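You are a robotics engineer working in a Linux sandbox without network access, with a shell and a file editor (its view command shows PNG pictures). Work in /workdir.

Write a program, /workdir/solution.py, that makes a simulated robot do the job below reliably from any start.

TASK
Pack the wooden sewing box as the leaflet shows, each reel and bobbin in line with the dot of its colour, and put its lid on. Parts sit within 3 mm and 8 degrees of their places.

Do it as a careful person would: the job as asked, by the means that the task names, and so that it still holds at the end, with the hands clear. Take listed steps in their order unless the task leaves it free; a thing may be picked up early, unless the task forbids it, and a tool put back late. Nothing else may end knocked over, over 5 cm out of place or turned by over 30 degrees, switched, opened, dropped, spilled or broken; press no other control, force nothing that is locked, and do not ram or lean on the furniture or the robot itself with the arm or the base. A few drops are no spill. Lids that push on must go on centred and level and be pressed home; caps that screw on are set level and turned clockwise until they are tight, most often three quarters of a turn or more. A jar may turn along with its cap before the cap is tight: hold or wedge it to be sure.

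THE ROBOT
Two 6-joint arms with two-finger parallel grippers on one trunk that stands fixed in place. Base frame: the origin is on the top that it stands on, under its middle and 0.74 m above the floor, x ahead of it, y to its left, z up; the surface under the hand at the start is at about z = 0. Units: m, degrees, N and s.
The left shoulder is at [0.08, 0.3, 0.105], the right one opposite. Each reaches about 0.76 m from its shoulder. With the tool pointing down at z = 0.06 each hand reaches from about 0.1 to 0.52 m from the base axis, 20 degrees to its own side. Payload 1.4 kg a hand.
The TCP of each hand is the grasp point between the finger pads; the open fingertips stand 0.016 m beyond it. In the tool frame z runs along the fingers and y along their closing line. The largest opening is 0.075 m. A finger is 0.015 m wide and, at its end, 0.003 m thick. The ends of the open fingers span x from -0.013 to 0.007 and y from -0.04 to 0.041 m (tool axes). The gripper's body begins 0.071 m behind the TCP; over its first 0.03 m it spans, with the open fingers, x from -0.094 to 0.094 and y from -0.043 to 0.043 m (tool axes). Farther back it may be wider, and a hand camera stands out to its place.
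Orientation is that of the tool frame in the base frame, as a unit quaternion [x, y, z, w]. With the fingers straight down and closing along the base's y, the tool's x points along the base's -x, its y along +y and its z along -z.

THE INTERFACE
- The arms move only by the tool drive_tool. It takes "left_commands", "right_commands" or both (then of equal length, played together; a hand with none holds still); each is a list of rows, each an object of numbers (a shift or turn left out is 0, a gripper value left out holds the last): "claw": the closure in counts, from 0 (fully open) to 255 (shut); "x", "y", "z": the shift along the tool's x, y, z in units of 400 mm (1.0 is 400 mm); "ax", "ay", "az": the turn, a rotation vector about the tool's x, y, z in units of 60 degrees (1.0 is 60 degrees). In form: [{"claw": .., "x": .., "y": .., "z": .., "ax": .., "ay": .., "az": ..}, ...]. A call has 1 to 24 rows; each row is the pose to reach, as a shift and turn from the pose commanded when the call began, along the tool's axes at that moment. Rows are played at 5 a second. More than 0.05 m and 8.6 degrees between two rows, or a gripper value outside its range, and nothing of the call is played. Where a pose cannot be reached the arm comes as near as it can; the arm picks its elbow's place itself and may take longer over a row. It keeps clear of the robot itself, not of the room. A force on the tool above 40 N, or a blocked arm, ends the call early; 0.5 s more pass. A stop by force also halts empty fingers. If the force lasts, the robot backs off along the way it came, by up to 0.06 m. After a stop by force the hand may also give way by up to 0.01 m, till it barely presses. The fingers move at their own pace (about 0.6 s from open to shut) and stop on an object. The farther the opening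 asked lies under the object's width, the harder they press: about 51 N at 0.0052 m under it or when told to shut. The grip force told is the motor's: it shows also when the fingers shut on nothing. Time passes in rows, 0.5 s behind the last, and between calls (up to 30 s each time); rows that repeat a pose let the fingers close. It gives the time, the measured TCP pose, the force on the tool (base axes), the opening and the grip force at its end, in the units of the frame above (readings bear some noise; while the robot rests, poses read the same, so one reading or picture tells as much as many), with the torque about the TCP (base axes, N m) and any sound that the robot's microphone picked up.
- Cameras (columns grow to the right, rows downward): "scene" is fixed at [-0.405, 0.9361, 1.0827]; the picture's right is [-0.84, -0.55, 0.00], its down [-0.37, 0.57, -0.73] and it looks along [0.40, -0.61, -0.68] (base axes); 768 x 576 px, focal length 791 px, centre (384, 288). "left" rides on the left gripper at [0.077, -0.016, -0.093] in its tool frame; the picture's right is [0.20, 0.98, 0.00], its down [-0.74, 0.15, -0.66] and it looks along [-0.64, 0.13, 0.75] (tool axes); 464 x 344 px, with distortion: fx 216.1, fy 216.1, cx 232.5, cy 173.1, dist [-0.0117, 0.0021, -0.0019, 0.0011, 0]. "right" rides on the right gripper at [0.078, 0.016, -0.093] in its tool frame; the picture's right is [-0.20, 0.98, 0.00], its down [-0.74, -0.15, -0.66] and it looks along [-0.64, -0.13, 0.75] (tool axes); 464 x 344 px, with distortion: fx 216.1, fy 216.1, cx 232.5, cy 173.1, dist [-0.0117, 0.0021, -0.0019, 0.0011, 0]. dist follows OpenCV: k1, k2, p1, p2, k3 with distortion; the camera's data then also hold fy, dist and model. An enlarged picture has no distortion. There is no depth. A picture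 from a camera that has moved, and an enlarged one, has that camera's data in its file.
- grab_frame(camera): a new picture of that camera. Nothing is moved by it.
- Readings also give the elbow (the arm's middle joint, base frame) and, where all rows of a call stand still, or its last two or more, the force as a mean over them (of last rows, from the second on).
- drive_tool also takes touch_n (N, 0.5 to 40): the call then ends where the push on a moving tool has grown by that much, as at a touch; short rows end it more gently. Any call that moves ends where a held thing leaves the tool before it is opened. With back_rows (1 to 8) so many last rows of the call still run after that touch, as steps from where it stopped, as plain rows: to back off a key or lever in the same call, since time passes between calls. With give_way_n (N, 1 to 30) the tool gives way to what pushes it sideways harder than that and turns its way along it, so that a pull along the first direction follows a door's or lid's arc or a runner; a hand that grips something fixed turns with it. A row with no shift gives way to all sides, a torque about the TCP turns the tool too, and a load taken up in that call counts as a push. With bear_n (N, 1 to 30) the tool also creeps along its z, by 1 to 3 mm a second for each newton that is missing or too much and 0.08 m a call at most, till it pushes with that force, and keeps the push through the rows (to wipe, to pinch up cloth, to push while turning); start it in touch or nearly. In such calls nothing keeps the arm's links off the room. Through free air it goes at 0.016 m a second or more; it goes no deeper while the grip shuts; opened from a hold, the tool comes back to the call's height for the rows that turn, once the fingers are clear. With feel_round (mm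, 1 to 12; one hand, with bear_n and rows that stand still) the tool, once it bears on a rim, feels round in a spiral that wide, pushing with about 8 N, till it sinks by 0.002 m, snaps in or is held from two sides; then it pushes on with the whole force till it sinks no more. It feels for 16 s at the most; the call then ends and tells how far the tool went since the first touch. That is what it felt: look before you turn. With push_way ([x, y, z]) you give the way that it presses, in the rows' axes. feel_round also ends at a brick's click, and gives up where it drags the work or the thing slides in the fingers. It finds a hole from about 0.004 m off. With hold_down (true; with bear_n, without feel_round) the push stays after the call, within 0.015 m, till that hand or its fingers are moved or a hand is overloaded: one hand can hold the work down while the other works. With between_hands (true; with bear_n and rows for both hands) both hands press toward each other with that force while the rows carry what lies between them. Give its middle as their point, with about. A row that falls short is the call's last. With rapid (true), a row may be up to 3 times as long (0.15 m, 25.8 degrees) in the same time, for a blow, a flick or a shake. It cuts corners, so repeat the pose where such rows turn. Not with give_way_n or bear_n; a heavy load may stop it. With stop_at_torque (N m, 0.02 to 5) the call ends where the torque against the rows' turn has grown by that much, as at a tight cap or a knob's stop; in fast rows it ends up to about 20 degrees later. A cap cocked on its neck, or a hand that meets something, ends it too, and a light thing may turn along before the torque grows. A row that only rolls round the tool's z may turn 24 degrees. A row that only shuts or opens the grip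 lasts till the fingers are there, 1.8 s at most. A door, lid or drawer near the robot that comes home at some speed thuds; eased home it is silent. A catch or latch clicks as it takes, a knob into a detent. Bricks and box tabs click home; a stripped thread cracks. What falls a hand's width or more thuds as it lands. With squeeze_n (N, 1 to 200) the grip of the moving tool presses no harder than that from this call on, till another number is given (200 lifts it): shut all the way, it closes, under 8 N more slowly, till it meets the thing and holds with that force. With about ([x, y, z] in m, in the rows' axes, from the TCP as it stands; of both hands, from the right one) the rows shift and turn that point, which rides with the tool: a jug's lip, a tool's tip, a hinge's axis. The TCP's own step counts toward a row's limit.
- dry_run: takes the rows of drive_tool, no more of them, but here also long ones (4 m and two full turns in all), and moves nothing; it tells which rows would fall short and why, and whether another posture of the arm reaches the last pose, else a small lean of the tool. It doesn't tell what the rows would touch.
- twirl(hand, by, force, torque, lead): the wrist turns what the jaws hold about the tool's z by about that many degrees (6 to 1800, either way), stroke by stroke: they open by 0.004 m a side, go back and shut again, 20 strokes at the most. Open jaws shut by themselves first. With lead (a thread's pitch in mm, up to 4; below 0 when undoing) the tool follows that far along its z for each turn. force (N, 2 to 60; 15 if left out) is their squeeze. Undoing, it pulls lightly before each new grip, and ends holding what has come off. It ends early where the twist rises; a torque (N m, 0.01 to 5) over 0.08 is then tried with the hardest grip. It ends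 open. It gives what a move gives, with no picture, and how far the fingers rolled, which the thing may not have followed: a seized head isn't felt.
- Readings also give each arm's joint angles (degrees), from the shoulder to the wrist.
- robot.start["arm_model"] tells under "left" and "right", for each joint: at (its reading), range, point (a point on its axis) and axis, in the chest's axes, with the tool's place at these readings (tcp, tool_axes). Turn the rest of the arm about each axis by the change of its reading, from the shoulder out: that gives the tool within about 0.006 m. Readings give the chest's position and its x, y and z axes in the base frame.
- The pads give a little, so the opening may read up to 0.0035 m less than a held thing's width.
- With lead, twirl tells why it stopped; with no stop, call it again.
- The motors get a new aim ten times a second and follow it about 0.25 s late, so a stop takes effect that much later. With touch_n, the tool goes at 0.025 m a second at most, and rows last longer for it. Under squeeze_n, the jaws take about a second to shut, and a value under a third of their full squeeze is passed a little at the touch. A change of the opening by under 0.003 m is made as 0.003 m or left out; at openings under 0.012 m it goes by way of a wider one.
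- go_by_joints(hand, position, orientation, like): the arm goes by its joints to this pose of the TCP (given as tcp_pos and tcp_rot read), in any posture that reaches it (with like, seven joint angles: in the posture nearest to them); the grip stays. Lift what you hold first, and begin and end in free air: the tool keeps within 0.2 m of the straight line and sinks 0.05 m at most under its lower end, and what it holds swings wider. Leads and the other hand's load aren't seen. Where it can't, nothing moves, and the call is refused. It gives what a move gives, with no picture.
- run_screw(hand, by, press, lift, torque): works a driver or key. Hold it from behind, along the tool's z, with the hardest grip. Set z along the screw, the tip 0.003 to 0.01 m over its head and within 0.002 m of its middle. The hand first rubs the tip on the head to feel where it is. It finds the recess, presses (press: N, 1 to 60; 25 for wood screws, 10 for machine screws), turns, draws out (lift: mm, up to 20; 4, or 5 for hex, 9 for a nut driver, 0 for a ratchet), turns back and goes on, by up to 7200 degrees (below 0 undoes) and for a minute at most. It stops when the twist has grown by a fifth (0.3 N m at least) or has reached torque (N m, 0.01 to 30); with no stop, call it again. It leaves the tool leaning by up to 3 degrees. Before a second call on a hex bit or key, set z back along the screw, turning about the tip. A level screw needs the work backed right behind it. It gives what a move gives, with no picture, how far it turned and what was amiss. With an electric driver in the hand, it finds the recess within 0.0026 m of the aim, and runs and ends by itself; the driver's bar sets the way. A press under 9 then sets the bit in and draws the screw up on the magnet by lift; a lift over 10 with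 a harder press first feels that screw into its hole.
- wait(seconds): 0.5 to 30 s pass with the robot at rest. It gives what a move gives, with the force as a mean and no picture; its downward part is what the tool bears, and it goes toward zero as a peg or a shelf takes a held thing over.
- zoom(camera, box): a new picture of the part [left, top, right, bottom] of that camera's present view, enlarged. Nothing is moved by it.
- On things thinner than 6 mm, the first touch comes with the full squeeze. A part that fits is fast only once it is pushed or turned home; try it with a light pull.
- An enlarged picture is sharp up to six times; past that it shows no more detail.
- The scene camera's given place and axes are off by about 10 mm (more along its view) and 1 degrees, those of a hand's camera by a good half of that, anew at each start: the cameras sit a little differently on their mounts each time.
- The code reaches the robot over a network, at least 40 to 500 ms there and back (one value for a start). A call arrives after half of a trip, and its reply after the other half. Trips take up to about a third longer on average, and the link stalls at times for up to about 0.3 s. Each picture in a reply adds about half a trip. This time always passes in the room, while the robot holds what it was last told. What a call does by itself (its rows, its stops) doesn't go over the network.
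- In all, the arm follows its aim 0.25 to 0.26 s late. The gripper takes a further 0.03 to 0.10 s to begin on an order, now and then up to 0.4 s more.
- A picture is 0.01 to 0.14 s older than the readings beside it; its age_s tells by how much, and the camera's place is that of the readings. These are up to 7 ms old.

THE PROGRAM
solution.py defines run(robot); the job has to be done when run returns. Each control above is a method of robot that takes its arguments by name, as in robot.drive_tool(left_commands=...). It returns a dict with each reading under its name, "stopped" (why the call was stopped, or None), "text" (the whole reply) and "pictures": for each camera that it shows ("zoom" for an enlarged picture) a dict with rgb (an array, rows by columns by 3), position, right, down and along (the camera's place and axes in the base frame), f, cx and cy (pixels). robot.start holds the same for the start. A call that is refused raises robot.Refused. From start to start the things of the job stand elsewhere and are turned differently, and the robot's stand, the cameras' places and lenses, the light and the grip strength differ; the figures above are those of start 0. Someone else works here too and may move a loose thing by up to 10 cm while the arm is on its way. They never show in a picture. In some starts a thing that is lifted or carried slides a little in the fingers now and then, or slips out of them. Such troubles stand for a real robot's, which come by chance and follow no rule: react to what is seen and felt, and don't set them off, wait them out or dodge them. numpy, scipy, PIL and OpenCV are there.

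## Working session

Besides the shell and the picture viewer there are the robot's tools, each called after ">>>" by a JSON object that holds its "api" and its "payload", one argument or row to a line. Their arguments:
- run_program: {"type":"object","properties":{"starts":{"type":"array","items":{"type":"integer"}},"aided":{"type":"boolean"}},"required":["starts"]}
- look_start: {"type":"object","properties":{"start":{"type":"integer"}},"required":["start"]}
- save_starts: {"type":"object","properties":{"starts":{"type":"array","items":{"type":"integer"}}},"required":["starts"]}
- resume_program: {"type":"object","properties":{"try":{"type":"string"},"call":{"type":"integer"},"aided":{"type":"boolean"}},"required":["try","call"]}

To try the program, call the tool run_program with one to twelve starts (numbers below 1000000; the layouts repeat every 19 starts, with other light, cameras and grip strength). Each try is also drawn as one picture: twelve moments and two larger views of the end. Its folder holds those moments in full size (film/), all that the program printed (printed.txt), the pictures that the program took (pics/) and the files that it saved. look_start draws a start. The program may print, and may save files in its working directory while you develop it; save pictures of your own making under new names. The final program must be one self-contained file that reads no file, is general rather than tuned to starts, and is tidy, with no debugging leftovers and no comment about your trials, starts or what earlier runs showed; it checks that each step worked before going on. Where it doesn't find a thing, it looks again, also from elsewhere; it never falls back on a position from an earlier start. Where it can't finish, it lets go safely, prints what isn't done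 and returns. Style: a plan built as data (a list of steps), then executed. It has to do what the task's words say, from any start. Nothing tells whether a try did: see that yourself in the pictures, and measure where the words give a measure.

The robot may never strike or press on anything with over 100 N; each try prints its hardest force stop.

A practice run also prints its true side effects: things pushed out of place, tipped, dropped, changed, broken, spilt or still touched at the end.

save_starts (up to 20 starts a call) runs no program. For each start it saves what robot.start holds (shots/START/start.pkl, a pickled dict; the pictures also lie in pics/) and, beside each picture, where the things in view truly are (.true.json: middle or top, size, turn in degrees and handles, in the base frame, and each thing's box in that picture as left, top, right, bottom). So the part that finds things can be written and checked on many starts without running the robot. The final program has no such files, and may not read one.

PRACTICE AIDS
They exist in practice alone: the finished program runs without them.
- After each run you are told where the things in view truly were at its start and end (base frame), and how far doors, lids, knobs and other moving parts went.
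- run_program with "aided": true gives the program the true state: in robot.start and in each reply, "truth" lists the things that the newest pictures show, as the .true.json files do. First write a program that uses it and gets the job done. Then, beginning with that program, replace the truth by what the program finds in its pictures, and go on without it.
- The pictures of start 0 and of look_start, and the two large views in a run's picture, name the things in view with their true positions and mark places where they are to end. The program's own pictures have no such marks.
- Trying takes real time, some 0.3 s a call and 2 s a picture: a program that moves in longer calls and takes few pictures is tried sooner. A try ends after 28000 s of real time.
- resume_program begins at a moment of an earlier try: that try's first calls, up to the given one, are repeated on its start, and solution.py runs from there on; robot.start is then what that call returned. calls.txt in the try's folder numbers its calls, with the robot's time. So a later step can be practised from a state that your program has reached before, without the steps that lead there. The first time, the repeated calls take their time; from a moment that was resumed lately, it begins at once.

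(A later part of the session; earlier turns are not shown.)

>>> {"api": "run_program", "payload": {
  "starts": [191,198,200,201,203,204,205,208],
  "aided": true
}}

```text
start 191: the program ran to its end; ended at 287 s after 195 calls; force stops 0; side effects: none; picture: runs/029_start191/film.png
truly, at the start (base frame, m): wooden sewing box middle [0.314, 0.195, 0.034], turned -166.0 degrees; cotton reel middle [0.435, -0.096, 0.028], turned -90.0 degrees; plastic bobbin middle [0.246, -0.169, 0.012], turned 125.0 degrees; cotton reel middle [0.388, -0.109, 0.028], turned 11.0 degrees; plastic bobbin middle [0.424, 0.009, 0.012], turned 125.0 degrees; cotton reel middle [0.487, -0.224, 0.015], turned -180.0 degrees; plastic bobbin middle [0.189, -0.157, 0.006], turned 98.0 degrees; cotton reel middle [0.435, -0.034, 0.028], turned -90.0 degrees; plastic bobbin middle [0.151, 0.01, 0.006], turned -131.0 degrees; cotton reel middle [0.435, -0.158, 0.028], turned -90.0 degrees; plastic bobbin middle [0.315, -0.158, 0.012], turned -90.0 degrees; pink tape measure middle [0.283, 0.005, 0.015], turned -4.0 degrees; green pincushion middle [0.329, -0.111, 0.026], turned 77.0 degrees; brass thimble middle [0.396, -0.066, 0.017], turned 108.0 degrees; purple needle tube middle [0.379, -0.218, 0.008], turned -1.0 degrees; blue marking chalk middle [0.375, 0.028, 0.026], turned -90.0 degrees
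truly, at the end (base frame, m): wooden sewing box middle [0.314, 0.195, 0.034], turned -166.0 degrees; cotton reel middle [0.435, -0.096, 0.028], turned -90.0 degrees; plastic bobbin middle [0.246, -0.169, 0.012], turned 125.0 degrees; cotton reel middle [0.388, -0.109, 0.028], turned 11.0 degrees; plastic bobbin middle [0.424, 0.009, 0.012], turned 125.0 degrees; cotton reel middle [0.487, -0.224, 0.015], turned -180.0 degrees; plastic bobbin middle [0.189, -0.157, 0.006], turned 98.0 degrees; cotton reel middle [0.435, -0.034, 0.028], turned -90.0 degrees; plastic bobbin middle [0.151, 0.01, 0.006], turned -131.0 degrees; cotton reel middle [0.435, -0.158, 0.028], turned -90.0 degrees; plastic bobbin middle [0.315, -0.158, 0.012], turned -90.0 degrees; pink tape measure middle [0.283, 0.005, 0.015], turned -4.0 degrees; green pincushion middle [0.329, -0.111, 0.026], turned 77.0 degrees; brass thimble middle [0.396, -0.066, 0.017], turned 108.0 degrees; purple needle tube middle [0.379, -0.218, 0.008], turned -1.0 degrees; blue marking chalk middle [0.375, 0.028, 0.026], turned -90.0 degrees
check the lid: the lid is not square on the box
check the lid: the lid is not on its seat
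The sewing box is packed and its lid is on.

start 198: the program ran to its end; ended at 153 s after 107 calls; force stops 0; side effects: none; picture: runs/029_start198/film.png
truly, at the start (base frame, m): wooden sewing box middle [0.339, 0.235, 0.034], turned -93.0 degrees; cotton reel middle [0.435, -0.096, 0.028], turned -90.0 degrees; plastic bobbin middle [0.064, -0.085, 0.006], turned 148.0 degrees; cotton reel middle [0.374, -0.183, 0.028], turned -179.0 degrees; plastic bobbin middle [0.426, -0.138, 0.012], turned -73.0 degrees; cotton reel middle [0.435, 0.028, 0.028], turned -90.0 degrees; plastic bobbin middle [0.165, -0.074, 0.006], turned 116.0 degrees; cotton reel middle [0.435, -0.034, 0.028], turned -90.0 degrees; plastic bobbin middle [0.199, 0.05, 0.006], turned -155.0 degrees; cotton reel middle [0.474, -0.22, 0.015], turned 178.0 degrees; plastic bobbin middle [0.315, -0.158, 0.012], turned -90.0 degrees; pink tape measure middle [0.127, 0.008, 0.009], turned -153.0 degrees; green pincushion middle [0.315, -0.096, 0.026], turned -90.0 degrees; brass thimble middle [0.494, 0.081, 0.008], turned 1.0 degrees; purple needle tube middle [0.375, -0.034, 0.032], turned -90.0 degrees; blue marking chalk middle [0.375, 0.028, 0.026], turned -90.0 degrees
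truly, at the end (base frame, m): wooden sewing box middle [0.339, 0.235, 0.034], turned -93.0 degrees; cotton reel middle [0.435, -0.096, 0.028], turned -90.0 degrees; plastic bobbin middle [0.064, -0.085, 0.006], turned 148.0 degrees; cotton reel middle [0.374, -0.183, 0.028], turned -179.0 degrees; plastic bobbin middle [0.426, -0.138, 0.012], turned -73.0 degrees; cotton reel middle [0.435, 0.028, 0.028], turned -90.0 degrees; plastic bobbin middle [0.165, -0.074, 0.006], turned 116.0 degrees; cotton reel middle [0.435, -0.034, 0.028], turned -90.0 degrees; plastic bobbin middle [0.199, 0.05, 0.006], turned -155.0 degrees; cotton reel middle [0.474, -0.22, 0.015], turned 178.0 degrees; plastic bobbin middle [0.315, -0.158, 0.012], turned -90.0 degrees; pink tape measure middle [0.127, 0.008, 0.009], turned -153.0 degrees; green pincushion middle [0.315, -0.096, 0.026], turned -90.0 degrees; brass thimble middle [0.494, 0.081, 0.008], turned 1.0 degrees; purple needle tube middle [0.375, -0.034, 0.032], turned -90.0 degrees; blue marking chalk middle [0.375, 0.028, 0.026], turned -90.0 degrees
The sewing box is packed and its lid is on.

start 200: the program ran to its end; ended at 368 s after 217 calls; force stops 0; side effects: none; picture: runs/029_start200/film.png
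truly, at the start (base frame, m): wooden sewing box middle [0.311, 0.233, 0.034], turned -174.0 degrees; cotton reel middle [0.435, -0.096, 0.028], turned -90.0 degrees; plastic bobbin middle [0.092, -0.167, 0.006], turned -73.0 degrees; cotton reel middle [0.38, -0.199, 0.025], turned 71.0 degrees; plastic bobbin middle [0.513, -0.192, 0.006], turned -67.0 degrees; cotton reel middle [0.435, 0.028, 0.028], turned -90.0 degrees; plastic bobbin middle [0.121, 0.012, 0.006], turned 14.0 degrees; cotton reel middle [0.401, -0.031, 0.028], turned 11.0 degrees; plastic bobbin middle [0.118, -0.121, 0.006], turned -111.0 degrees; cotton reel middle [0.439, -0.146, 0.028], turned 5.0 degrees; plastic bobbin middle [0.431, -0.19, 0.01], turned -19.0 degrees; pink tape measure middle [0.29, 0.025, 0.015], turned -90.0 degrees; green pincushion middle [0.301, -0.095, 0.026], turned -17.0 degrees; brass thimble middle [0.52, -0.105, 0.011], turned -23.0 degrees; purple needle tube middle [0.353, -0.044, 0.032], turned 176.0 degrees; blue marking chalk middle [0.375, 0.028, 0.026], turned -90.0 degrees
truly, at the end (base frame, m): wooden sewing box middle [0.311, 0.233, 0.034], turned -174.0 degrees; cotton reel middle [0.435, -0.096, 0.028], turned -90.0 degrees; plastic bobbin middle [0.092, -0.167, 0.006], turned -73.0 degrees; cotton reel middle [0.38, -0.199, 0.025], turned 71.0 degrees; plastic bobbin middle [0.513, -0.192, 0.006], turned -67.0 degrees; cotton reel middle [0.435, 0.028, 0.028], turned -90.0 degrees; plastic bobbin middle [0.121, 0.012, 0.006], turned 14.0 degrees; cotton reel middle [0.401, -0.031, 0.028], turned 11.0 degrees; plastic bobbin middle [0.118, -0.121, 0.006], turned -111.0 degrees; cotton reel middle [0.439, -0.146, 0.028], turned 5.0 degrees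; plastic bobbin middle [0.431, -0.19, 0.01], turned -19.0 degrees; pink tape measure middle [0.29, 0.025, 0.015], turned -90.0 degrees; green pincushion middle [0.301, -0.095, 0.026], turned -17.0 degrees; brass thimble middle [0.52, -0.105, 0.011], turned -23.0 degrees; purple needle tube middle [0.353, -0.044, 0.032], turned 176.0 degrees; blue marking chalk middle [0.375, 0.028, 0.026], turned -90.0 degrees
check the lid: the lid is not square on the box
check the lid: the lid is not square on the box
The sewing box is packed and its lid is on.

start 201: the program ran to its end; ended at 177 s after 117 calls; force stops 0; side effects: none; picture: runs/029_start201/film.png
truly, at the start (base frame, m): wooden sewing box middle [0.349, 0.232, 0.034], turned -82.0 degrees; cotton reel middle [0.368, -0.082, 0.028], turned -76.0 degrees; plastic bobbin middle [0.267, -0.017, 0.012], turned -5.0 degrees; cotton reel middle [0.375, -0.176, 0.028], turned -21.0 degrees; plastic bobbin middle [0.518, -0.079, 0.006], turned 98.0 degrees; cotton reel middle [0.424, 0.048, 0.028], turned 160.0 degrees; plastic bobbin middle [0.147, -0.119, 0.006], turned 60.0 degrees; cotton reel middle [0.435, -0.034, 0.028], turned -90.0 degrees; plastic bobbin middle [0.095, -0.151, 0.006], turned -15.0 degrees; cotton reel middle [0.435, -0.158, 0.028], turned -90.0 degrees; plastic bobbin middle [0.315, -0.158, 0.012], turned -90.0 degrees; pink tape measure middle [0.149, 0.061, 0.009], turned 25.0 degrees; green pincushion middle [0.315, -0.096, 0.026], turned -90.0 degrees; brass thimble middle [0.484, -0.181, 0.017], turned 65.0 degrees; purple needle tube middle [0.492, 0.046, 0.032], turned -125.0 degrees; blue marking chalk middle [0.375, 0.028, 0.026], turned -90.0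 degrees
truly, at the end (base frame, m): wooden sewing box middle [0.349, 0.232, 0.034], turned -82.0 degrees; cotton reel middle [0.368, -0.082, 0.028], turned -76.0 degrees; plastic bobbin middle [0.267, -0.017, 0.012], turned -5.0 degrees; cotton reel middle [0.375, -0.176, 0.028], turned -21.0 degrees; plastic bobbin middle [0.518, -0.079, 0.006], turned 98.0 degrees; cotton reel middle [0.424, 0.048, 0.028], turned 160.0 degrees; plastic bobbin middle [0.147, -0.119, 0.006], turned 60.0 degrees; cotton reel middle [0.435, -0.034, 0.028], turned -90.0 degrees; plastic bobbin middle [0.095, -0.151, 0.006], turned -15.0 degrees; cotton reel middle [0.435, -0.158, 0.028], turned -90.0 degrees; plastic bobbin middle [0.315, -0.158, 0.012], turned -90.0 degrees; pink tape measure middle [0.149, 0.061, 0.009], turned 25.0 degrees; green pincushion middle [0.315, -0.096, 0.026], turned -90.0 degrees; brass thimble middle [0.484, -0.181, 0.017], turned 65.0 degrees; purple needle tube middle [0.492, 0.046, 0.032], turned -125.0 degrees; blue marking chalk middle [0.375, 0.028, 0.026], turned -90.0 degrees
The sewing box is packed and its lid is on.

start 203: the program ran to its end; ended at 248 s after 177 calls; force stops 0; side effects: none; picture: runs/029_start203/film.png
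truly, at the start (base frame, m): wooden sewing box middle [0.31, 0.132, 0.034], turned -90.0 degrees; cotton reel middle [0.385, -0.196, 0.028], turned -90.0 degrees; plastic bobbin middle [0.044, -0.164, 0.006], turned -122.0 degrees; cotton reel middle [0.325, -0.258, 0.028], turned -90.0 degrees; plastic bobbin middle [0.303, -0.145, 0.012], turned -149.0 degrees; cotton reel middle [0.372, -0.046, 0.028], turned -157.0 degrees; plastic bobbin middle [0.118, -0.094, 0.006], turned -106.0 degrees; cotton reel middle [0.352, -0.138, 0.028], turned -100.0 degrees; plastic bobbin middle [0.14, -0.047, 0.006], turned -159.0 degrees; cotton reel middle [0.373, -0.325, 0.015], turned 1.0 degrees; plastic bobbin middle [0.287, -0.289, 0.01], turned 73.0 degrees; pink tape measure middle [0.24, -0.075, 0.015], turned -90.0 degrees; green pincushion middle [0.265, -0.196, 0.026], turned -90.0 degrees; brass thimble middle [0.438, -0.298, 0.011], turned 132.0 degrees; purple needle tube middle [0.278, -0.249, 0.032], turned 9.0 degrees; blue marking chalk middle [0.325, -0.072, 0.026], turned -90.0 degrees
truly, at the end (base frame, m): wooden sewing box middle [0.31, 0.132, 0.034], turned -90.0 degrees; cotton reel middle [0.385, -0.196, 0.028], turned -90.0 degrees; plastic bobbin middle [0.044, -0.164, 0.006], turned -122.0 degrees; cotton reel middle [0.325, -0.258, 0.028], turned -90.0 degrees; plastic bobbin middle [0.303, -0.145, 0.012], turned -149.0 degrees; cotton reel middle [0.372, -0.046, 0.028], turned -157.0 degrees; plastic bobbin middle [0.118, -0.094, 0.006], turned -106.0 degrees; cotton reel middle [0.352, -0.138, 0.028], turned -100.0 degrees; plastic bobbin middle [0.14, -0.047, 0.006], turned -159.0 degrees; cotton reel middle [0.373, -0.325, 0.015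], turned 1.0 degrees; plastic bobbin middle [0.287, -0.289, 0.01], turned 73.0 degrees; pink tape measure middle [0.24, -0.075, 0.015], turned -90.0 degrees; green pincushion middle [0.265, -0.196, 0.026], turned -90.0 degrees; brass thimble middle [0.438, -0.298, 0.011], turned 132.0 degrees; purple needle tube middle [0.278, -0.249, 0.032], turned 9.0 degrees; blue marking chalk middle [0.325, -0.072, 0.026], turned -90.0 degrees
The sewing box is packed and its lid is on.

start 204: the program ran to its end; ended at 138 s after 97 calls; force stops 0; side effects: none; picture: runs/029_start204/film.png
truly, at the start (base frame, m): wooden sewing box middle [0.319, 0.226, 0.034], turned 13.0 degrees; cotton reel middle [0.385, -0.092, 0.028], turned 167.0 degrees; plastic bobbin middle [0.21, -0.085, 0.006], turned 134.0 degrees; cotton reel middle [0.331, -0.042, 0.028], turned 140.0 degrees; plastic bobbin middle [0.32, -0.191, 0.01], turned -70.0 degrees; cotton reel middle [0.432, 0.091, 0.015], turned -7.0 degrees; plastic bobbin middle [0.148, 0.004, 0.006], turned 4.0 degrees; cotton reel middle [0.435, -0.034, 0.028], turned -90.0 degrees; plastic bobbin middle [0.178, 0.056, 0.006], turned -177.0 degrees; cotton reel middle [0.37, -0.175, 0.028], turned 146.0 degrees; plastic bobbin middle [0.478, 0.061, 0.01], turned -104.0 degrees; pink tape measure middle [0.29, 0.025, 0.015], turned -90.0 degrees; green pincushion middle [0.315, -0.096, 0.026], turned -90.0 degrees; brass thimble middle [0.393, -0.024, 0.017], turned 139.0 degrees; purple needle tube middle [0.519, -0.091, 0.026], turned -43.0 degrees; blue marking chalk middle [0.375, 0.028, 0.026], turned -90.0 degrees
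truly, at the end (base frame, m): wooden sewing box middle [0.319, 0.226, 0.034], turned 13.0 degrees; cotton reel middle [0.385, -0.092, 0.028], turned 167.0 degrees; plastic bobbin middle [0.21, -0.085, 0.006], turned 134.0 degrees; cotton reel middle [0.331, -0.042, 0.028], turned 140.0 degrees; plastic bobbin middle [0.32, -0.191, 0.01], turned -70.0 degrees; cotton reel middle [0.432, 0.091, 0.015], turned -7.0 degrees; plastic bobbin middle [0.148, 0.004, 0.006], turned 4.0 degrees; cotton reel middle [0.435, -0.034, 0.028], turned -90.0 degrees; plastic bobbin middle [0.178, 0.056, 0.006], turned -177.0 degrees; cotton reel middle [0.37, -0.175, 0.028], turned 146.0 degrees; plastic bobbin middle [0.478, 0.061, 0.01], turned -104.0 degrees; pink tape measure middle [0.29, 0.025, 0.015], turned -90.0 degrees; green pincushion middle [0.315, -0.096, 0.026], turned -90.0 degrees; brass thimble middle [0.393, -0.024, 0.017], turned 139.0 degrees; purple needle tube middle [0.519, -0.091, 0.026], turned -43.0 degrees; blue marking chalk middle [0.375, 0.028, 0.026], turned -90.0 degrees
The sewing box is packed and its lid is on.

start 205: the program ran to its end; ended at 1438 s after 927 calls; force stops 0; side effects: none; picture: runs/029_start205/film.png
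truly, at the start (base frame, m): wooden sewing box middle [0.365, 0.245, 0.034], turned -90.0 degrees; cotton reel middle [0.445, -0.028, 0.028], turned 149.0 degrees; plastic bobbin middle [0.071, -0.157, 0.006], turned -88.0 degrees; cotton reel middle [0.375, -0.158, 0.028], turned -90.0 degrees; plastic bobbin middle [0.315, -0.034, 0.012], turned -90.0 degrees; cotton reel middle [0.435, 0.028, 0.028], turned -90.0 degrees; plastic bobbin middle [0.127, -0.138, 0.006], turned -80.0 degrees; cotton reel middle [0.482, -0.201, 0.025], turned -171.0 degrees; plastic bobbin middle [0.121, -0.061, 0.006], turned -43.0 degrees; cotton reel middle [0.426, -0.141, 0.028], turned 29.0 degrees; plastic bobbin middle [0.315, -0.158, 0.012], turned -90.0 degrees; pink tape measure middle [0.154, 0.062, 0.009], turned 152.0 degrees; green pincushion middle [0.347, -0.091, 0.026], turned 109.0 degrees; brass thimble middle [0.428, -0.085, 0.017], turned 178.0 degrees; purple needle tube middle [0.303, 0.067, 0.026], turned 132.0 degrees; blue marking chalk middle [0.375, 0.028, 0.026], turned -90.0 degrees
truly, at the end (base frame, m): wooden sewing box middle [0.42, 0.216, 0.034], turned -89.0 degrees; cotton reel middle [0.445, -0.028, 0.028], turned 149.0 degrees; plastic bobbin middle [0.071, -0.157, 0.006], turned -88.0 degrees; cotton reel middle [0.375, -0.158, 0.028], turned -90.0 degrees; plastic bobbin middle [0.315, -0.034, 0.012], turned -90.0 degrees; cotton reel middle [0.435, 0.028, 0.028], turned -90.0 degrees; plastic bobbin middle [0.127, -0.138, 0.006], turned -80.0 degrees; cotton reel middle [0.482, -0.201, 0.025], turned -171.0 degrees; plastic bobbin middle [0.121, -0.061, 0.006], turned -43.0 degrees; cotton reel middle [0.426, -0.141, 0.028], turned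 29.0 degrees; plastic bobbin middle [0.315, -0.158, 0.012], turned -90.0 degrees; pink tape measure middle [0.154, 0.062, 0.009], turned 152.0 degrees; green pincushion middle [0.347, -0.091, 0.026], turned 109.0 degrees; brass thimble middle [0.428, -0.085, 0.017], turned 178.0 degrees; purple needle tube middle [0.303, 0.067, 0.026], turned 132.0 degrees; blue marking chalk middle [0.375, 0.028, 0.026], turned -90.0 degrees
put the lid on: the lid is not seen where it was
put the lid on: the lid is not seen where it was
put the lid on: the fingers missed the lid
put the lid on: the pincushion is not to be seen
put the lid on: the pincushion is not to be seen
put the lid on: the pincushion is not to be seen
put the lid on: the pincushion is not to be seen
put the lid on: the pincushion is not to be seen
put the lid on: the pincushion is not to be seen
put the lid on: the pincushion is not to be seen
put the lid on: the pincushion is not to be seen
put the lid on: the pincushion is not to be seen
put the lid on: the lid could not be packed
Not done: put the lid on; check the lid

start 208: the program ran to its end; ended at 175 s after 111 calls; force stops 0; side effects: none; picture: runs/029_start208/film.png
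truly, at the start (base frame, m): wooden sewing box middle [0.393, 0.13, 0.034], turned -87.0 degrees; cotton reel middle [0.435, -0.196, 0.028], turned -90.0 degrees; plastic bobbin middle [0.279, -0.299, 0.006], turned 93.0 degrees; cotton reel middle [0.376, -0.186, 0.028], turned -75.0 degrees; plastic bobbin middle [0.315, -0.134, 0.012], turned -90.0 degrees; cotton reel middle [0.449, -0.055, 0.028], turned -125.0 degrees; plastic bobbin middle [0.257, -0.162, 0.012], turned -92.0 degrees; cotton reel middle [0.435, -0.134, 0.028], turned -90.0 degrees; plastic bobbin middle [0.041, -0.09, 0.006], turned -102.0 degrees; cotton reel middle [0.433, -0.303, 0.025], turned -145.0 degrees; plastic bobbin middle [0.315, -0.258, 0.012], turned -90.0 degrees; pink tape measure middle [0.29, -0.075, 0.015], turned -90.0 degrees; green pincushion middle [0.315, -0.196, 0.026], turned -90.0 degrees; brass thimble middle [0.49, -0.298, 0.011], turned 49.0 degrees; purple needle tube middle [0.375, -0.134, 0.032], turned -90.0 degrees; blue marking chalk middle [0.375, -0.072, 0.026], turned -90.0 degrees
truly, at the end (base frame, m): wooden sewing box middle [0.393, 0.13, 0.034], turned -87.0 degrees; cotton reel middle [0.435, -0.196, 0.028], turned -90.0 degrees; plastic bobbin middle [0.279, -0.299, 0.006], turned 93.0 degrees; cotton reel middle [0.376, -0.186, 0.028], turned -75.0 degrees; plastic bobbin middle [0.315, -0.134, 0.012], turned -90.0 degrees; cotton reel middle [0.449, -0.055, 0.028], turned -125.0 degrees; plastic bobbin middle [0.257, -0.162, 0.012], turned -92.0 degrees; cotton reel middle [0.435, -0.134, 0.028], turned -90.0 degrees; plastic bobbin middle [0.041, -0.09, 0.006], turned -102.0 degrees; cotton reel middle [0.433, -0.303, 0.025], turned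 -145.0 degrees; plastic bobbin middle [0.315, -0.258, 0.012], turned -90.0 degrees; pink tape measure middle [0.29, -0.075, 0.015], turned -90.0 degrees; green pincushion middle [0.315, -0.196, 0.026], turned -90.0 degrees; brass thimble middle [0.49, -0.298, 0.011], turned 49.0 degrees; purple needle tube middle [0.375, -0.134, 0.032], turned -90.0 degrees; blue marking chalk middle [0.375, -0.072, 0.026], turned -90.0 degrees
The sewing box is packed and its lid is on.
```

```bash
cd /workdir; for s in 191 198 200 201; do echo == $s; grep BIAS runs/029_start$s/dev.txt; sed -n '/^lid/,$p' runs/029_start$s/dev.txt | grep -v -E 'take left|  down|  grip|pressed|landmark board' | cut -c1-130; done
```

```text
== 191
BIAS [ 2.5 -2.5  0.5]
lid 41 58 140
    0.79/0.70 0.79/0.75 seen 0.36 study [-4.   4.7  0.2] tilt 2.9 
    0.88/0.79 0.88/0.77 seen 0.27 load [ 0.9  0.3 -0.4] [-0.  -1.9 -0.3] 
  put cost 0.1 room 98.0 True [314.1 195.6  62. ]
    0.76/0.81 0.76/0.81 seen 0.27 load [-0.1  0.   0. ] [ 0.1 -0.   0. ] 
    0.76/0.81 0.76/0.82 seen 0.27 load [0. 0. 0.] [ 0.1 -0.   0. ] 
  hover [0. 0. 0.] [ 0.  -0.2 -0.2] 3.0
  dip [6.8 1.6 0.4] 5.3 [ 0.5 -0.7  0.6]
  levelled [ 0.3 -1.5 -0. ] 1.6 3.9 [ 0.7 -0.1 -1.2]
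  in -1.1 lag -0.3 [ 0.3 -0.7 -0.2] -1.1 [ 0.   1.1 -1.5]
  in -2.0 lag 0.6 [ 0.3 -0.7 -0.2] -1.1 [-1.8  0.9 -0.4]
  after 0.1
  after -1.0
    0.82/0.75 0.83/0.74 seen 0.32 seat lid [ 0.2  0.1 -2.3] tilt 0.4 
  landmark box 0.48
  REFOUND [-5.  -2.7  0. ]
    0.91/0.32 0.87/0.89 seen 1.00 lid [ 6.9  3.8 -5.9] [ 0.6 -0.2 -0.4]
TROUBLE the lid is not square on the box 90
  landmark box 0.30
  REFOUND [-0.6  2.2  0. ]
lid 93 146 319
    0.82/0.80 0.82/0.80 seen 0.31 study [-0.1 -0.9  3.4] tilt 0.2 
    0.74/0.80 0.74/0.80 seen 0.32 load [-0.6  0.2 -0.5] [-0.1 -0.1 -0.1] 
  put cost 0.1 room 98.0 True [308.4 195.   62. ]
    0.75/0.82 0.75/0.79 seen 0.32 load [-0. -0.  0.] [ 0. -0. -0.] 
    0.74/0.79 0.74/0.79 seen 0.32 load [-0.  0.  0.] [ 0. -0. -0.] 
  hover [0. 0. 0.] [0.  0.3 0.1] 2.9
  dip [6.9 1.  0.4] 4.3 [ 0.4 -1.3 -0.3]
  levelled [-2.2  0.1 -0. ] 2.6 5.6 [ 3.7 -1.   2.7]
  in 0.6 lag 1.2 [-2.1  0.9  0. ] 2.2 [-2.6  0.9 -3.1]
  in -2.0 lag 2.9 [-3.7  1.   0.1] 1.6 [ 0.7 -0.6  3.8]
  after 1.5
  after 1.5
  after 1.4
    0.82/0.75 0.82/0.76 seen 0.31 seat lid [ 1.6 -1.2  0.8] tilt 1.0 
    0.88/0.87 0.88/0.87 seen 0.37 seat lid [ 2.  -1.1  0.7] tilt 1.0 
TROUBLE the lid is not on its seat 138
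  landmark box 0.75
lid 142 215 451
    0.82/0.76 0.82/0.76 seen 0.31 study [-0.4 -0.1  0.2] tilt 1.1 
    0.71/0.80 0.74/0.80 seen 0.27 load [-0.1  0.2 -0.2] [ 0.   1.  -0.1] 
  put cost 0.1 room 98.0 True [313.9 195.8  62. ]
    0.72/0.83 0.72/0.84 seen 0.27 load [ 0. -0. -0.] [ 0.  0. -0.] 
    0.72/0.82 0.72/0.82 seen 0.27 load [-0. -0.  0.] [ 0.  -0.  -0.1] 
  hover [0. 0. 0.] [-0.2  0.1  0.1] 2.0
  dip [6.3 0.6 0.4] 4.5 [0.9 0.6 0.2]
  levelled [-0.4 -0.4 -0.1] 0.2 1.9 [ 1.5 -1.   1. ]
  in -2.0 lag 0.4 [ 0.1  0.1 -0.4] -0.8 [-0.9  0.5 -1.8]
  after -0.6
  after -0.7
    0.81/0.75 0.83/0.73 seen 0.32 seat lid [ 0.3  0.4 -2. ] tilt 0.3 
  landmark box 0.35
  REFOUND [-1.7  0.1  0. ]
    0.87/0.69 0.91/0.77 seen 1.00 lid [ 2.1  0.6 -0. ] [-0.1  0.4 -0.1]
END [] 195 286.9 595
== 198
BIAS [2.5 2.5 0.5]
lid 49 62 121
    0.74/0.32 0.77/0.82 seen 0.44 study [-10.7   5.9  -4.2] tilt 0.8 
    0.74/0.86 0.74/0.86 seen 0.43 study [-0.5 -0.3 -0.1] tilt 0.9 
    0.69/0.82 0.69/0.82 seen 0.40 load [ 0.6  0.5 -0.4] [ 0.2  0.7 -0.1] 
  put cost 0.2 room 98.0 True [340.4 232.9  62. ]
    0.90/0.82 0.90/0.82 seen 0.40 load [-0.3 -0.2  0. ] [ 0.   0.  -0.1] 
    0.93/0.70 0.93/0.72 seen 0.40 load [ 0.1 -0.2 -0.2] [-0.1 -0.1 -0.2] 
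  hover [0. 0. 0.] [-0.2 -0.6  0. ] 1.8
  dip [6.6 5.8 0.6] 4.6 [ 0.9 -1.3 -0.4]
  levelled [ 0.4 -1.9  0.2] -0.8 0.0 [-2.4  0.8 -2.1]
  in -2.0 lag 0.5 [ 0.9 -1.6 -0. ] -1.4 [ 1.5  0.8 -1.7]
  after -1.4
  after -1.2
    0.91/0.73 0.91/0.73 seen 0.45 seat lid [ 0.7 -0.7 -0. ] tilt 0.1 
  landmark box 0.00
  REFOUND [-1.5  1.   0. ]
    0.83/0.78 0.84/0.85 seen 1.00 lid [ 0.   0.6 -0.3] [ 0.   0.7 -0. ]
END [] 107 153.2 310
== 200
BIAS [ 2.5 -2.5  0.5]
lid 45 78 152
    0.87/0.87 0.87/0.86 seen 0.45 study [-2.4  4.2 -0.3] tilt 1.1 
    0.93/0.84 0.93/0.78 seen 0.41 load [ 0.3  0.4 -0.1] [-0.4  0.8 -0.2] 
  put cost 0.1 room 98.0 True [310.7 233.4  62. ]
    0.69/0.82 0.69/0.81 seen 0.41 load [ 0.2 -0.  -0. ] [ 0.1 -0.  -0. ] 
    0.73/0.83 0.73/0.84 seen 0.41 load [ 0.3 -0.  -0. ] [ 0.2 -0.  -0. ] 
  hover [0. 0. 0.] [-0.3 -0.2 -0.1] 3.7
  dip [6.  1.8 0.4] 4.0 [-0.1 -1.2  0.3]
  levelled [ 0.  -1.5  0. ] 0.2 2.6 [ 0.   0.7 -1.7]
  in -2.0 lag 0.7 [ 0.8 -0.2 -0.2] -0.5 [ 0.7  0.  -0.9]
  after -1.0
  after -1.0
    0.87/0.77 0.87/0.77 seen 0.45 seat lid [-0.6  0.9 -1. ] tilt 0.2 
  DRY left hand would fall short: row 20 (row 20: the arm would meet the robot's body; short by 0.033 m and 5.0 degrees; no clear 
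  DRY left hand would fall short: row 20 (row 20: the arm would meet the robot's body; short by 0.033 m and 5.0 degrees; no clear 
  DRY left hand would fall short: row 20 (row 20: the arm would meet the robot's body; short by 0.033 m and 5.0 degrees; no clear 
  landmark box 0.00
  DRY left hand would fall short: row 20 (row 20: the arm would meet the robot's body; short by 0.035 m and 5.0 degrees; no clear 
  DRY left hand would fall short: row 20 (row 20: the arm would meet the robot's body; short by 0.035 m and 5.0 degrees; no clear 
  DRY left hand would fall short: row 20 (row 20: the arm would meet the robot's body; short by 0.032 m and 5.0 degrees; no clear 
  DRY left hand would fall short: row 19, 20 (row 19: the arm can't take that pose from this posture; short by 0.056 m and 9.0 deg
  DRY left hand would fall short: row 20 (row 20: the arm would meet the robot's body; short by 0.035 m and 5.0 degrees; no clear 
  DRY left hand would fall short: row 20 (row 20: the arm would meet the robot's body; short by 0.035 m and 5.0 degrees; no clear 
  DRY left hand would fall short: row 20 (row 20: the arm would meet the robot's body; short by 0.035 m and 5.0 degrees; no clear 
  DRY left hand would fall short: row 20 (row 20: the arm would meet the robot's body; short by 0.069 m and 10.0 degrees; no clear
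  REFOUND [-5.4  3.3  0. ]
    0.90/0.83 0.90/0.79 seen 0.68 lid [ 4.5 -3.   0.1] [-0.2  0.4  1.2]
TROUBLE the lid is not square on the box 105
  DRY left hand would fall short: row 20 (row 20: the arm would meet the robot's body; short by 0.033 m and 5.0 degrees; no clear 
  DRY left hand would fall short: row 20 (row 20: the arm would meet the robot's body; short by 0.033 m and 5.0 degrees; no clear 
  DRY left hand would fall short: row 20 (row 20: the arm would meet the robot's body; short by 0.033 m and 5.0 degrees; no clear 
  landmark box 0.59
  REFOUND [ 5.6 -3.1  0. ]
lid 115 198 391
    0.90/0.79 0.87/0.80 seen 0.46 study [-0.   0.5 -1.4] tilt 0.3 
    0.69/0.78 0.69/0.80 seen 0.41 load [0.1 0.3 0.5] [ 0.1 -0.  -0.1] 
  put cost 0.1 room 98.0 True [310.9 233.5  62. ]
    0.72/0.79 0.72/0.79 seen 0.41 load [-0.1 -0.   0. ] [-0.  0. -0.] 
    0.73/0.82 0.73/0.82 seen 0.41 load [ 0.2 -0.  -0. ] [-0. -0. -0.] 
  hover [0. 0. 0.] [1.3 0.7 0.2] 2.2
  dip [6.9 2.5 0.4] 4.9 [-0.6  0.5 -0.5]
  levelled [-0.5 -0.2  0.2] 1.2 3.3 [-1.6 -0.3 -1.8]
  in -1.7 lag 0.7 [0.4 0.3 0.2] 0.2 [-0.1 -0.6 -0.9]
  in -2.0 lag 0.9 [0.4 0.3 0.2] 0.2 [-0.7  0.3 -0.4]
  after -1.0
  after -1.2
    0.88/0.82 0.87/0.78 seen 0.45 seat lid [-0.4  0.  -1.1] tilt 0.2 
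  DRY left hand would fall short: row 20 (row 20: the arm would meet the robot's body; short by 0.033 m and 5.0 degrees; no clear 
  DRY left hand would fall short: row 20 (row 20: the arm would meet the robot's body; short by 0.033 m and 5.0 degrees; no clear 
  DRY left hand would fall short: row 20 (row 20: the arm would meet the robot's body; short by 0.033 m and 5.0 degrees; no clear 
  landmark box 0.00
  REFOUND [-4.2  2.3  0. ]
    0.89/0.82 0.89/0.86 seen 0.68 lid [ 3.7 -3.1  0.3] [-0.1 -0.   1.2]
TROUBLE the lid is not square on the box 164
  DRY left hand would fall short: row 20 (row 20: the arm would meet the robot's body; short by 0.033 m and 5.0 degrees; no clear 
  DRY left hand would fall short: row 20 (row 20: the arm would meet the robot's body; short by 0.033 m and 5.0 degrees; no clear 
  DRY left hand would fall short: row 20 (row 20: the arm would meet the robot's body; short by 0.033 m and 5.0 degrees; no clear 
  landmark box 0.68
lid 171 291 559
    0.89/0.82 0.89/0.82 seen 0.44 study [-0.1  0.3 -1.8] tilt 0.3 
    0.72/0.81 0.72/0.84 seen 0.41 load [-0.5  0.3  0. ] [-0.  0. -0.] 
  put cost 0.1 room 98.0 True [307.5 235.4  62. ]
    0.72/0.83 0.72/0.83 seen 0.41 load [-0.1 -0.   0. ] [-0.  0. -0.] 
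    0.76/0.82 0.76/0.83 seen 0.41 load [0. 0. 0.] [ 0.  0. -0.] 
  hover [0. 0. 0.] [-0.2 -0.4  0.1] 2.2
  dip [6.9 1.6 0.5] 4.5 [0.5 0.1 0. ]
  levelled [-1.7  0.6  0.9] 0.9 3.3 [ 2.7 -1.1  0. ]
  in -1.7 lag 0.2 [-1.7  1.5  0.7] -0.8 [-0.9  0.6  1.2]
  in -2.0 lag 0.5 [-1.7  1.5  0.7] -0.8 [-2.   0.4  0.3]
  after -0.1
  after -1.0
    0.87/0.77 0.89/0.78 seen 0.45 seat lid [ 1.5 -1.  -0.9] tilt 0.2 
  DRY left hand would fall short: row 20 (row 20: the arm would meet the robot's body; short by 0.033 m and 5.0 degrees; no clear 
  DRY left hand would fall short: row 20 (row 20: the arm would meet the robot's body; short by 0.033 m and 5.0 degrees; no clear 
  DRY left hand would fall short: row 20 (row 20: the arm would meet the robot's body; short by 0.033 m and 5.0 degrees; no clear 
  landmark box 0.68
    0.89/0.86 0.90/0.91 seen 0.89 lid [-0.6  0.1 -0.1] [-0.2  0.4  0. ]
END [] 217 368.2 700
== 201
BIAS [-2.5  2.5 -0.5]
lid 47 67 142
    0.77/0.21 0.83/0.83 seen 0.32 study [-6.2  8.7  0.2] tilt 0.9 
    0.81/0.79 0.81/0.81 seen 0.32 study [-0.9  0.1  0.2] tilt 0.8 
    0.87/0.72 0.86/0.73 seen 0.33 load [-0.3  0.1 -0.5] [-0.1  0.  -0.5] 
  put cost 0.2 room 98.0 True [348.6 232.6  62. ]
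    0.89/0.74 0.89/0.74 seen 0.33 load [-0.1  0.1  0.4] [-0.1 -0.3  0.1] 
    0.91/0.70 0.90/0.69 seen 0.34 load [1.7 0.1 0.3] [-0.1 -0.3  0.2] 
  hover [0. 0. 0.] [ 0.3  0.2 -0. ] 2.0
  dip [ 0.9  6.9 -0.4] 4.1 [-2.  0. -1.]
  levelled [-1.3  3.5 -0.4] 2.2 6.6 [-1.1  0.5 -0.9]
  in 1.0 lag 2.9 [ 0.5  4.4 -0.5] 6.4 [-1.8  1.1 -1.1]
    0.88/0.75 0.88/0.76 seen 0.33 load [-0.   0.1  0.3] [0.3 1.  0.1] 
  BLOCKED [ 1.3  4.  -0.6] rest -0.1 felt [ 0.5  4.4 -0.5] -0.4
  hover [0. 0. 0.] [-0.8 -0.7  0.1] 3.5
  dip [2.9 3.9 0. ] 4.3 [ 0.  -1.  -0.1]
  levelled [-0.1 -1.5  0.2] -1.2 0.0 [-0.3  0.9 -3.9]
  in -2.0 lag 0.8 [ 0.9 -0.9  0.2] -0.5 [-1.8  0.5 -3.1]
  after -0.8
  after -1.3
    0.87/0.71 0.87/0.71 seen 0.38 seat lid [ 0.2 -0.1 -1.2] tilt 0.1 
  DRY left hand would fall short: row 20 (row 20: the arm would meet the robot's body; short by 0.033 m and 5.0 degrees; no clear 
  DRY left hand would fall short: row 20 (row 20: the arm would meet the robot's body; short by 0.033 m and 5.0 degrees; no clear 
  DRY left hand would fall short: row 20 (row 20: the arm would meet the robot's body; short by 0.033 m and 5.0 degrees; no clear 
  DRY left hand would fall short: row 20 (row 20: the arm would meet the robot's body; short by 0.033 m and 5.0 degrees; no clear 
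  DRY left hand would fall short: row 20 (row 20: the arm would meet the robot's body; short by 0.033 m and 5.0 degrees; no clear 
  DRY left hand would fall short: row 20 (row 20: the arm would meet the robot's body; short by 0.033 m and 5.0 degrees; no clear 
  DRY left hand would fall short: row 20 (row 20: the arm would meet the robot's body; short by 0.07 m and 10.0 degrees; no clear 
  landmark box 0.00
    0.82/0.80 0.82/0.84 seen 0.82 lid [ 0.1 -0.6 -0.3] [0.3 0.  0.2]
END [] 117 176.9 364
```

```bash
cd /workdir; for s in 203 204 208; do echo == $s; grep BIAS runs/029_start$s/dev.txt; sed -n '/^lid/,$p' runs/029_start$s/dev.txt | grep -v -E 'take left|  down|  grip|pressed|landmark board' | cut -c1-130; done; echo == 205; sed -n '/^lid/,$p' runs/029_start205/dev.txt | grep -v -E 'pressed|landmark board' | cut -c1-130 | head -70
```

```text
== 203
BIAS [-2.5  2.5  0.5]
lid 109 121 240
    0.67/0.32 0.79/0.80 seen 0.38 study [10.3 -1.  -1.4] tilt 0.8 
    0.78/0.74 0.78/0.74 seen 0.38 study [-0.5  0.2 -1.3] tilt 0.8 
    0.82/0.76 0.81/0.76 seen 0.34 load [ 0.1  0.2 -0. ] [ 0.  -0.6 -0.2] 
  put cost 0.2 room 98.0 True [310.7 132.9  62. ]
    0.94/0.83 0.94/0.83 seen 0.34 load [ 0.4 -0.1 -0.1] [ 0.   0.1 -0.1] 
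    0.95/0.82 0.95/0.84 seen 0.34 load [ 0.4 -0.1 -0.1] [ 0.   0.1 -0.1] 
  hover [0. 0. 0.] [-0.8  0.4  0.2] 3.4
  dip [2.  6.9 0.3] 6.0 [ 1.9 -2.2 -0.4]
  levelled [-1.2  1.8  0.1] -1.1 1.5 [-1.5  1.  -1.3]
  in -2.0 lag 2.1 [ 0.4  2.5 -0.1] 1.9 [-2.2  1.2 -0.9]
  after -0.4
  after -0.1
    0.90/0.85 0.90/0.85 seen 0.38 seat lid [ 0.4 -1.4 -0.3] tilt 0.2 
  landmark box 0.95
  DRY left hand would fall short: row 20 (row 20: the arm would meet the robot's body; short by 0.034 m and 5.0 degrees; no clear 
  DRY left hand would fall short: row 20 (row 20: the arm would meet the robot's body; short by 0.034 m and 5.0 degrees; no clear 
  DRY left hand would fall short: row 20 (row 20: the arm would meet the robot's body; short by 0.034 m and 5.0 degrees; no clear 
  DRY left hand would fall short: row 20 (row 20: the arm would meet the robot's body; short by 0.034 m and 5.0 degrees; no clear 
  DRY left hand would fall short: row 20 (row 20: the arm would meet the robot's body; short by 0.034 m and 5.0 degrees; no clear 
  DRY left hand would fall short: row 20 (row 20: the arm would meet the robot's body; short by 0.034 m and 5.0 degrees; no clear 
  DRY left hand would fall short: row 20 (row 20: the arm would meet the robot's body; short by 0.034 m and 5.0 degrees; no clear 
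  DRY left hand would fall short: row 20 (row 20: the arm would meet the robot's body; short by 0.034 m and 5.0 degrees; no clear 
  DRY left hand would fall short: row 20 (row 20: the arm would meet the robot's body; short by 0.035 m and 5.0 degrees; no clear 
  DRY left hand would fall short: row 20 (row 20: the arm would meet the robot's body; short by 0.035 m and 5.0 degrees; no clear 
  DRY left hand would fall short: row 20 (row 20: the arm would meet the robot's body; short by 0.035 m and 5.0 degrees; no clear 
  DRY left hand would fall short: row 20 (row 20: the arm would meet the robot's body; short by 0.032 m and 5.0 degrees; no clear 
  DRY left hand would fall short: row 20 (row 20: the arm would meet the robot's body; short by 0.036 m and 5.0 degrees; no clear 
  DRY left hand would fall short: row 20 (row 20: the arm would meet the robot's body; short by 0.036 m and 5.0 degrees; no clear 
  DRY left hand would fall short: row 20 (row 20: the arm would meet the robot's body; short by 0.036 m and 5.0 degrees; no clear 
  DRY left hand would fall short: row 20 (row 20: the arm would meet the robot's body; short by 0.034 m and 5.0 degrees; no clear 
    0.69/0.85 0.69/0.85 seen 0.55 lid [-2.1  1.9 -0.4] [0.  0.1 0.1]
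END [] 177 247.4 465
== 204
BIAS [ 2.5 -2.5  0.5]
lid 52 65 145
    0.85/0.86 0.85/0.85 seen 0.38 study [-0.9  1.5  0.1] tilt 0.8 
    0.91/0.71 0.91/0.70 seen 0.34 load [ 0.5 -0.1 -0.6] [0.1 0.4 0.2] 
  put cost 0.1 room 98.0 True [319.  226.6  62. ]
    0.61/0.74 0.61/0.79 seen 0.34 load [-0.5  0.3  0.6] [-0.2  0.1 -0.4] 
    0.63/0.76 0.63/0.75 seen 0.34 load [-0.5  0.3  0.6] [-0.2  0.1 -0.3] 
  hover [0. 0. 0.] [ 0.3  0.5 -0. ] 1.9
  dip [7.6 2.4 0.6] 4.7 [0.  0.2 0.6]
  levelled [ 0.1 -0.3  0.5] 0.4 3.3 [-2.3  0.9 -2.4]
  in -1.7 lag 1.1 [0.5 1.  0.5] 0.6 [ 1.2 -1.2 -0.9]
  in -2.0 lag 1.4 [0.5 1.  0.5] 0.6 [ 0.7 -0.4 -1.2]
  after -0.3
  after -0.3
    0.80/0.72 0.80/0.72 seen 0.39 seat lid [ 0.1 -0.7 -2.5] tilt 0.1 
  DRY left hand would fall short: row 20 (row 20: the arm would meet the robot's body; short by 0.034 m and 5.0 degrees; no clear 
  DRY left hand would fall short: row 20 (row 20: the arm would meet the robot's body; short by 0.034 m and 5.0 degrees; no clear 
  DRY left hand would fall short: row 20 (row 20: the arm would meet the robot's body; short by 0.034 m and 5.0 degrees; no clear 
  landmark box 0.95
    0.92/0.81 0.92/0.84 seen 0.99 lid [-0.   0.4 -0.2] [-0.2  0.3 -0.1]
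END [] 97 136.2 293
== 208
BIAS [-2.5 -2.5 -0.5]
lid 47 62 141
    0.84/0.37 0.86/0.86 seen 0.32 study [-7.8  8.8 -1. ] tilt 1.3 
    0.84/0.87 0.84/0.87 seen 0.38 study [-0.2  0.5 -0.8] tilt 1.2 
    0.89/0.73 0.89/0.73 seen 0.33 load [-0.6  0.1 -0.8] [-0.1  0.4 -0.4] 
  put cost 0.2 room 98.0 True [392.7 134.   62. ]
    0.85/0.83 0.85/0.83 seen 0.33 load [0.3 0.1 0.1] [-0.  -0.2  0.1] 
    0.84/0.79 0.84/0.79 seen 0.33 load [0.2 0.1 0.1] [-0.  -0.3  0. ] 
  hover [0. 0. 0.] [ 0.5 -0.7  0.1] 2.4
  dip [ 0.3  2.4 -0.5] 4.1 [-2.   1.  -0.9]
  levelled [-0.4 -2.1 -0.6] 0.6 3.5 [-0.6  1.3 -1.7]
  in -1.5 lag 1.5 [ 1.6 -1.8 -0.5] 0.9 [-1.1  0.5 -1.6]
  in -2.0 lag 1.0 [ 1.1 -2.1 -0.6] -0.8 [ 0.2 -1.7  0.7]
  after -0.9
  after -1.1
    0.84/0.73 0.84/0.75 seen 0.32 seat lid [-0.  -0.  -1.2] tilt 0.1 
  landmark box 0.00
    0.63/0.85 0.63/0.86 seen 1.00 lid [ 0.1 -0.6 -0.9] [ 0.   0.2 -0.2]
END [] 111 175.2 360
== 205
lid 55 72 188
    -0.03/0.06 0.18/0.27 seen 0.49 study [-23.5  11.9   0.1] tilt 0.2 
TROUBLE the lid is not seen where it was 62
  landmark box 0.08
  REFOUND [ 55.5 -28.8   0. ]
lid 72 127 264
  found lid [410.2 241.   26.7] [0. 0. 1.]
    -0.22/0.33 0.11/0.16 seen 0.34 study [-2.   2.2  0.3] tilt 0.5 
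TROUBLE the lid is not seen where it was 81
  landmark box 0.93
lid 88 150 302
  found lid [357.8 -44.5  24.1] [0. 0. 1.]
    0.65/0.27 0.72/0.19 seen 0.27 study [-0.1 -2.6 -0.8] tilt 1.8 
  take left cost 1.4 room 6.3 above -0.8
  down [1.9 0.7 0.6] [-0.   0.1 -0.   0.  -0.1 -0.1]
  grip 0.0 18.0 [-0.3  0.  -0.1]
TROUBLE the fingers missed the lid 106
  landmark box 0.92
lid 113 189 364
    0.70/0.15 0.71/0.25 seen 0.19 study [  0.1 -16.2   7.4] tilt 0.1 
  take  cost inf room 0.0 above 0.0
  blocker pincushion
  DRY right hand would fall short: row 20 (row 20: the arm would meet the robot's body; short by 0.034 m and 5.0 degrees; no clear
  DRY right hand would fall short: row 20 (row 20: the arm would meet the robot's body; short by 0.034 m and 5.0 degrees; no clear
TROUBLE the pincushion is not to be seen 206
  landmark box 0.93
lid 213 339 604
  blocker pincushion
  DRY right hand would fall short: row 20 (row 20: the arm would meet the robot's body; short by 0.034 m and 5.0 degrees; no clear
  DRY right hand would fall short: row 20 (row 20: the arm would meet the robot's body; short by 0.034 m and 5.0 degrees; no clear
TROUBLE the pincushion is not to be seen 303
  landmark box 0.93
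lid 309 481 832
  blocker pincushion
  DRY right hand would fall short: row 20 (row 20: the arm would meet the robot's body; short by 0.034 m and 5.0 degrees; no clear
  DRY right hand would fall short: row 20 (row 20: the arm would meet the robot's body; short by 0.034 m and 5.0 degrees; no clear
TROUBLE the pincushion is not to be seen 385
  landmark box 0.93
lid 391 609 1043
  blocker pincushion
  DRY right hand would fall short: row 20 (row 20: the arm would meet the robot's body; short by 0.034 m and 5.0 degrees; no clear
  DRY right hand would fall short: row 20 (row 20: the arm would meet the robot's body; short by 0.034 m and 5.0 degrees; no clear
TROUBLE the pincushion is not to be seen 473
  landmark box 0.93
lid 479 741 1257
  blocker pincushion
  DRY right hand would fall short: row 20 (row 20: the arm would meet the robot's body; short by 0.034 m and 5.0 degrees; no clear
  DRY right hand would fall short: row 20 (row 20: the arm would meet the robot's body; short by 0.034 m and 5.0 degrees; no clear
TROUBLE the pincushion is not to be seen 561
  landmark box 0.93
lid 567 874 1480
  blocker pincushion
  DRY right hand would fall short: row 20 (row 20: the arm would meet the robot's body; short by 0.034 m and 5.0 degrees; no clear
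  DRY right hand would fall short: row 20 (row 20: the arm would meet the robot's body; short by 0.034 m and 5.0 degrees; no clear
TROUBLE the pincushion is not to be seen 655
  landmark box 0.93
lid 661 1024 1736
  blocker pincushion
  DRY right hand would fall short: row 20 (row 20: the arm would meet the robot's body; short by 0.034 m and 5.0 degrees; no clear
  DRY right hand would fall short: row 20 (row 20: the arm would meet the robot's body; short by 0.034 m and 5.0 degrees; no clear
TROUBLE the pincushion is not to be seen 741
  landmark box 0.93
lid 747 1156 1961
  blocker pincushion
  DRY right hand would fall short: row 20 (row 20: the arm would meet the robot's body; short by 0.034 m and 5.0 degrees; no clear
  DRY right hand would fall short: row 20 (row 20: the arm would meet the robot's body; short by 0.034 m and 5.0 degrees; no clear
TROUBLE the pincushion is not to be seen 829
  landmark box 0.93
lid 835 1291 2194
  blocker pincushion
```

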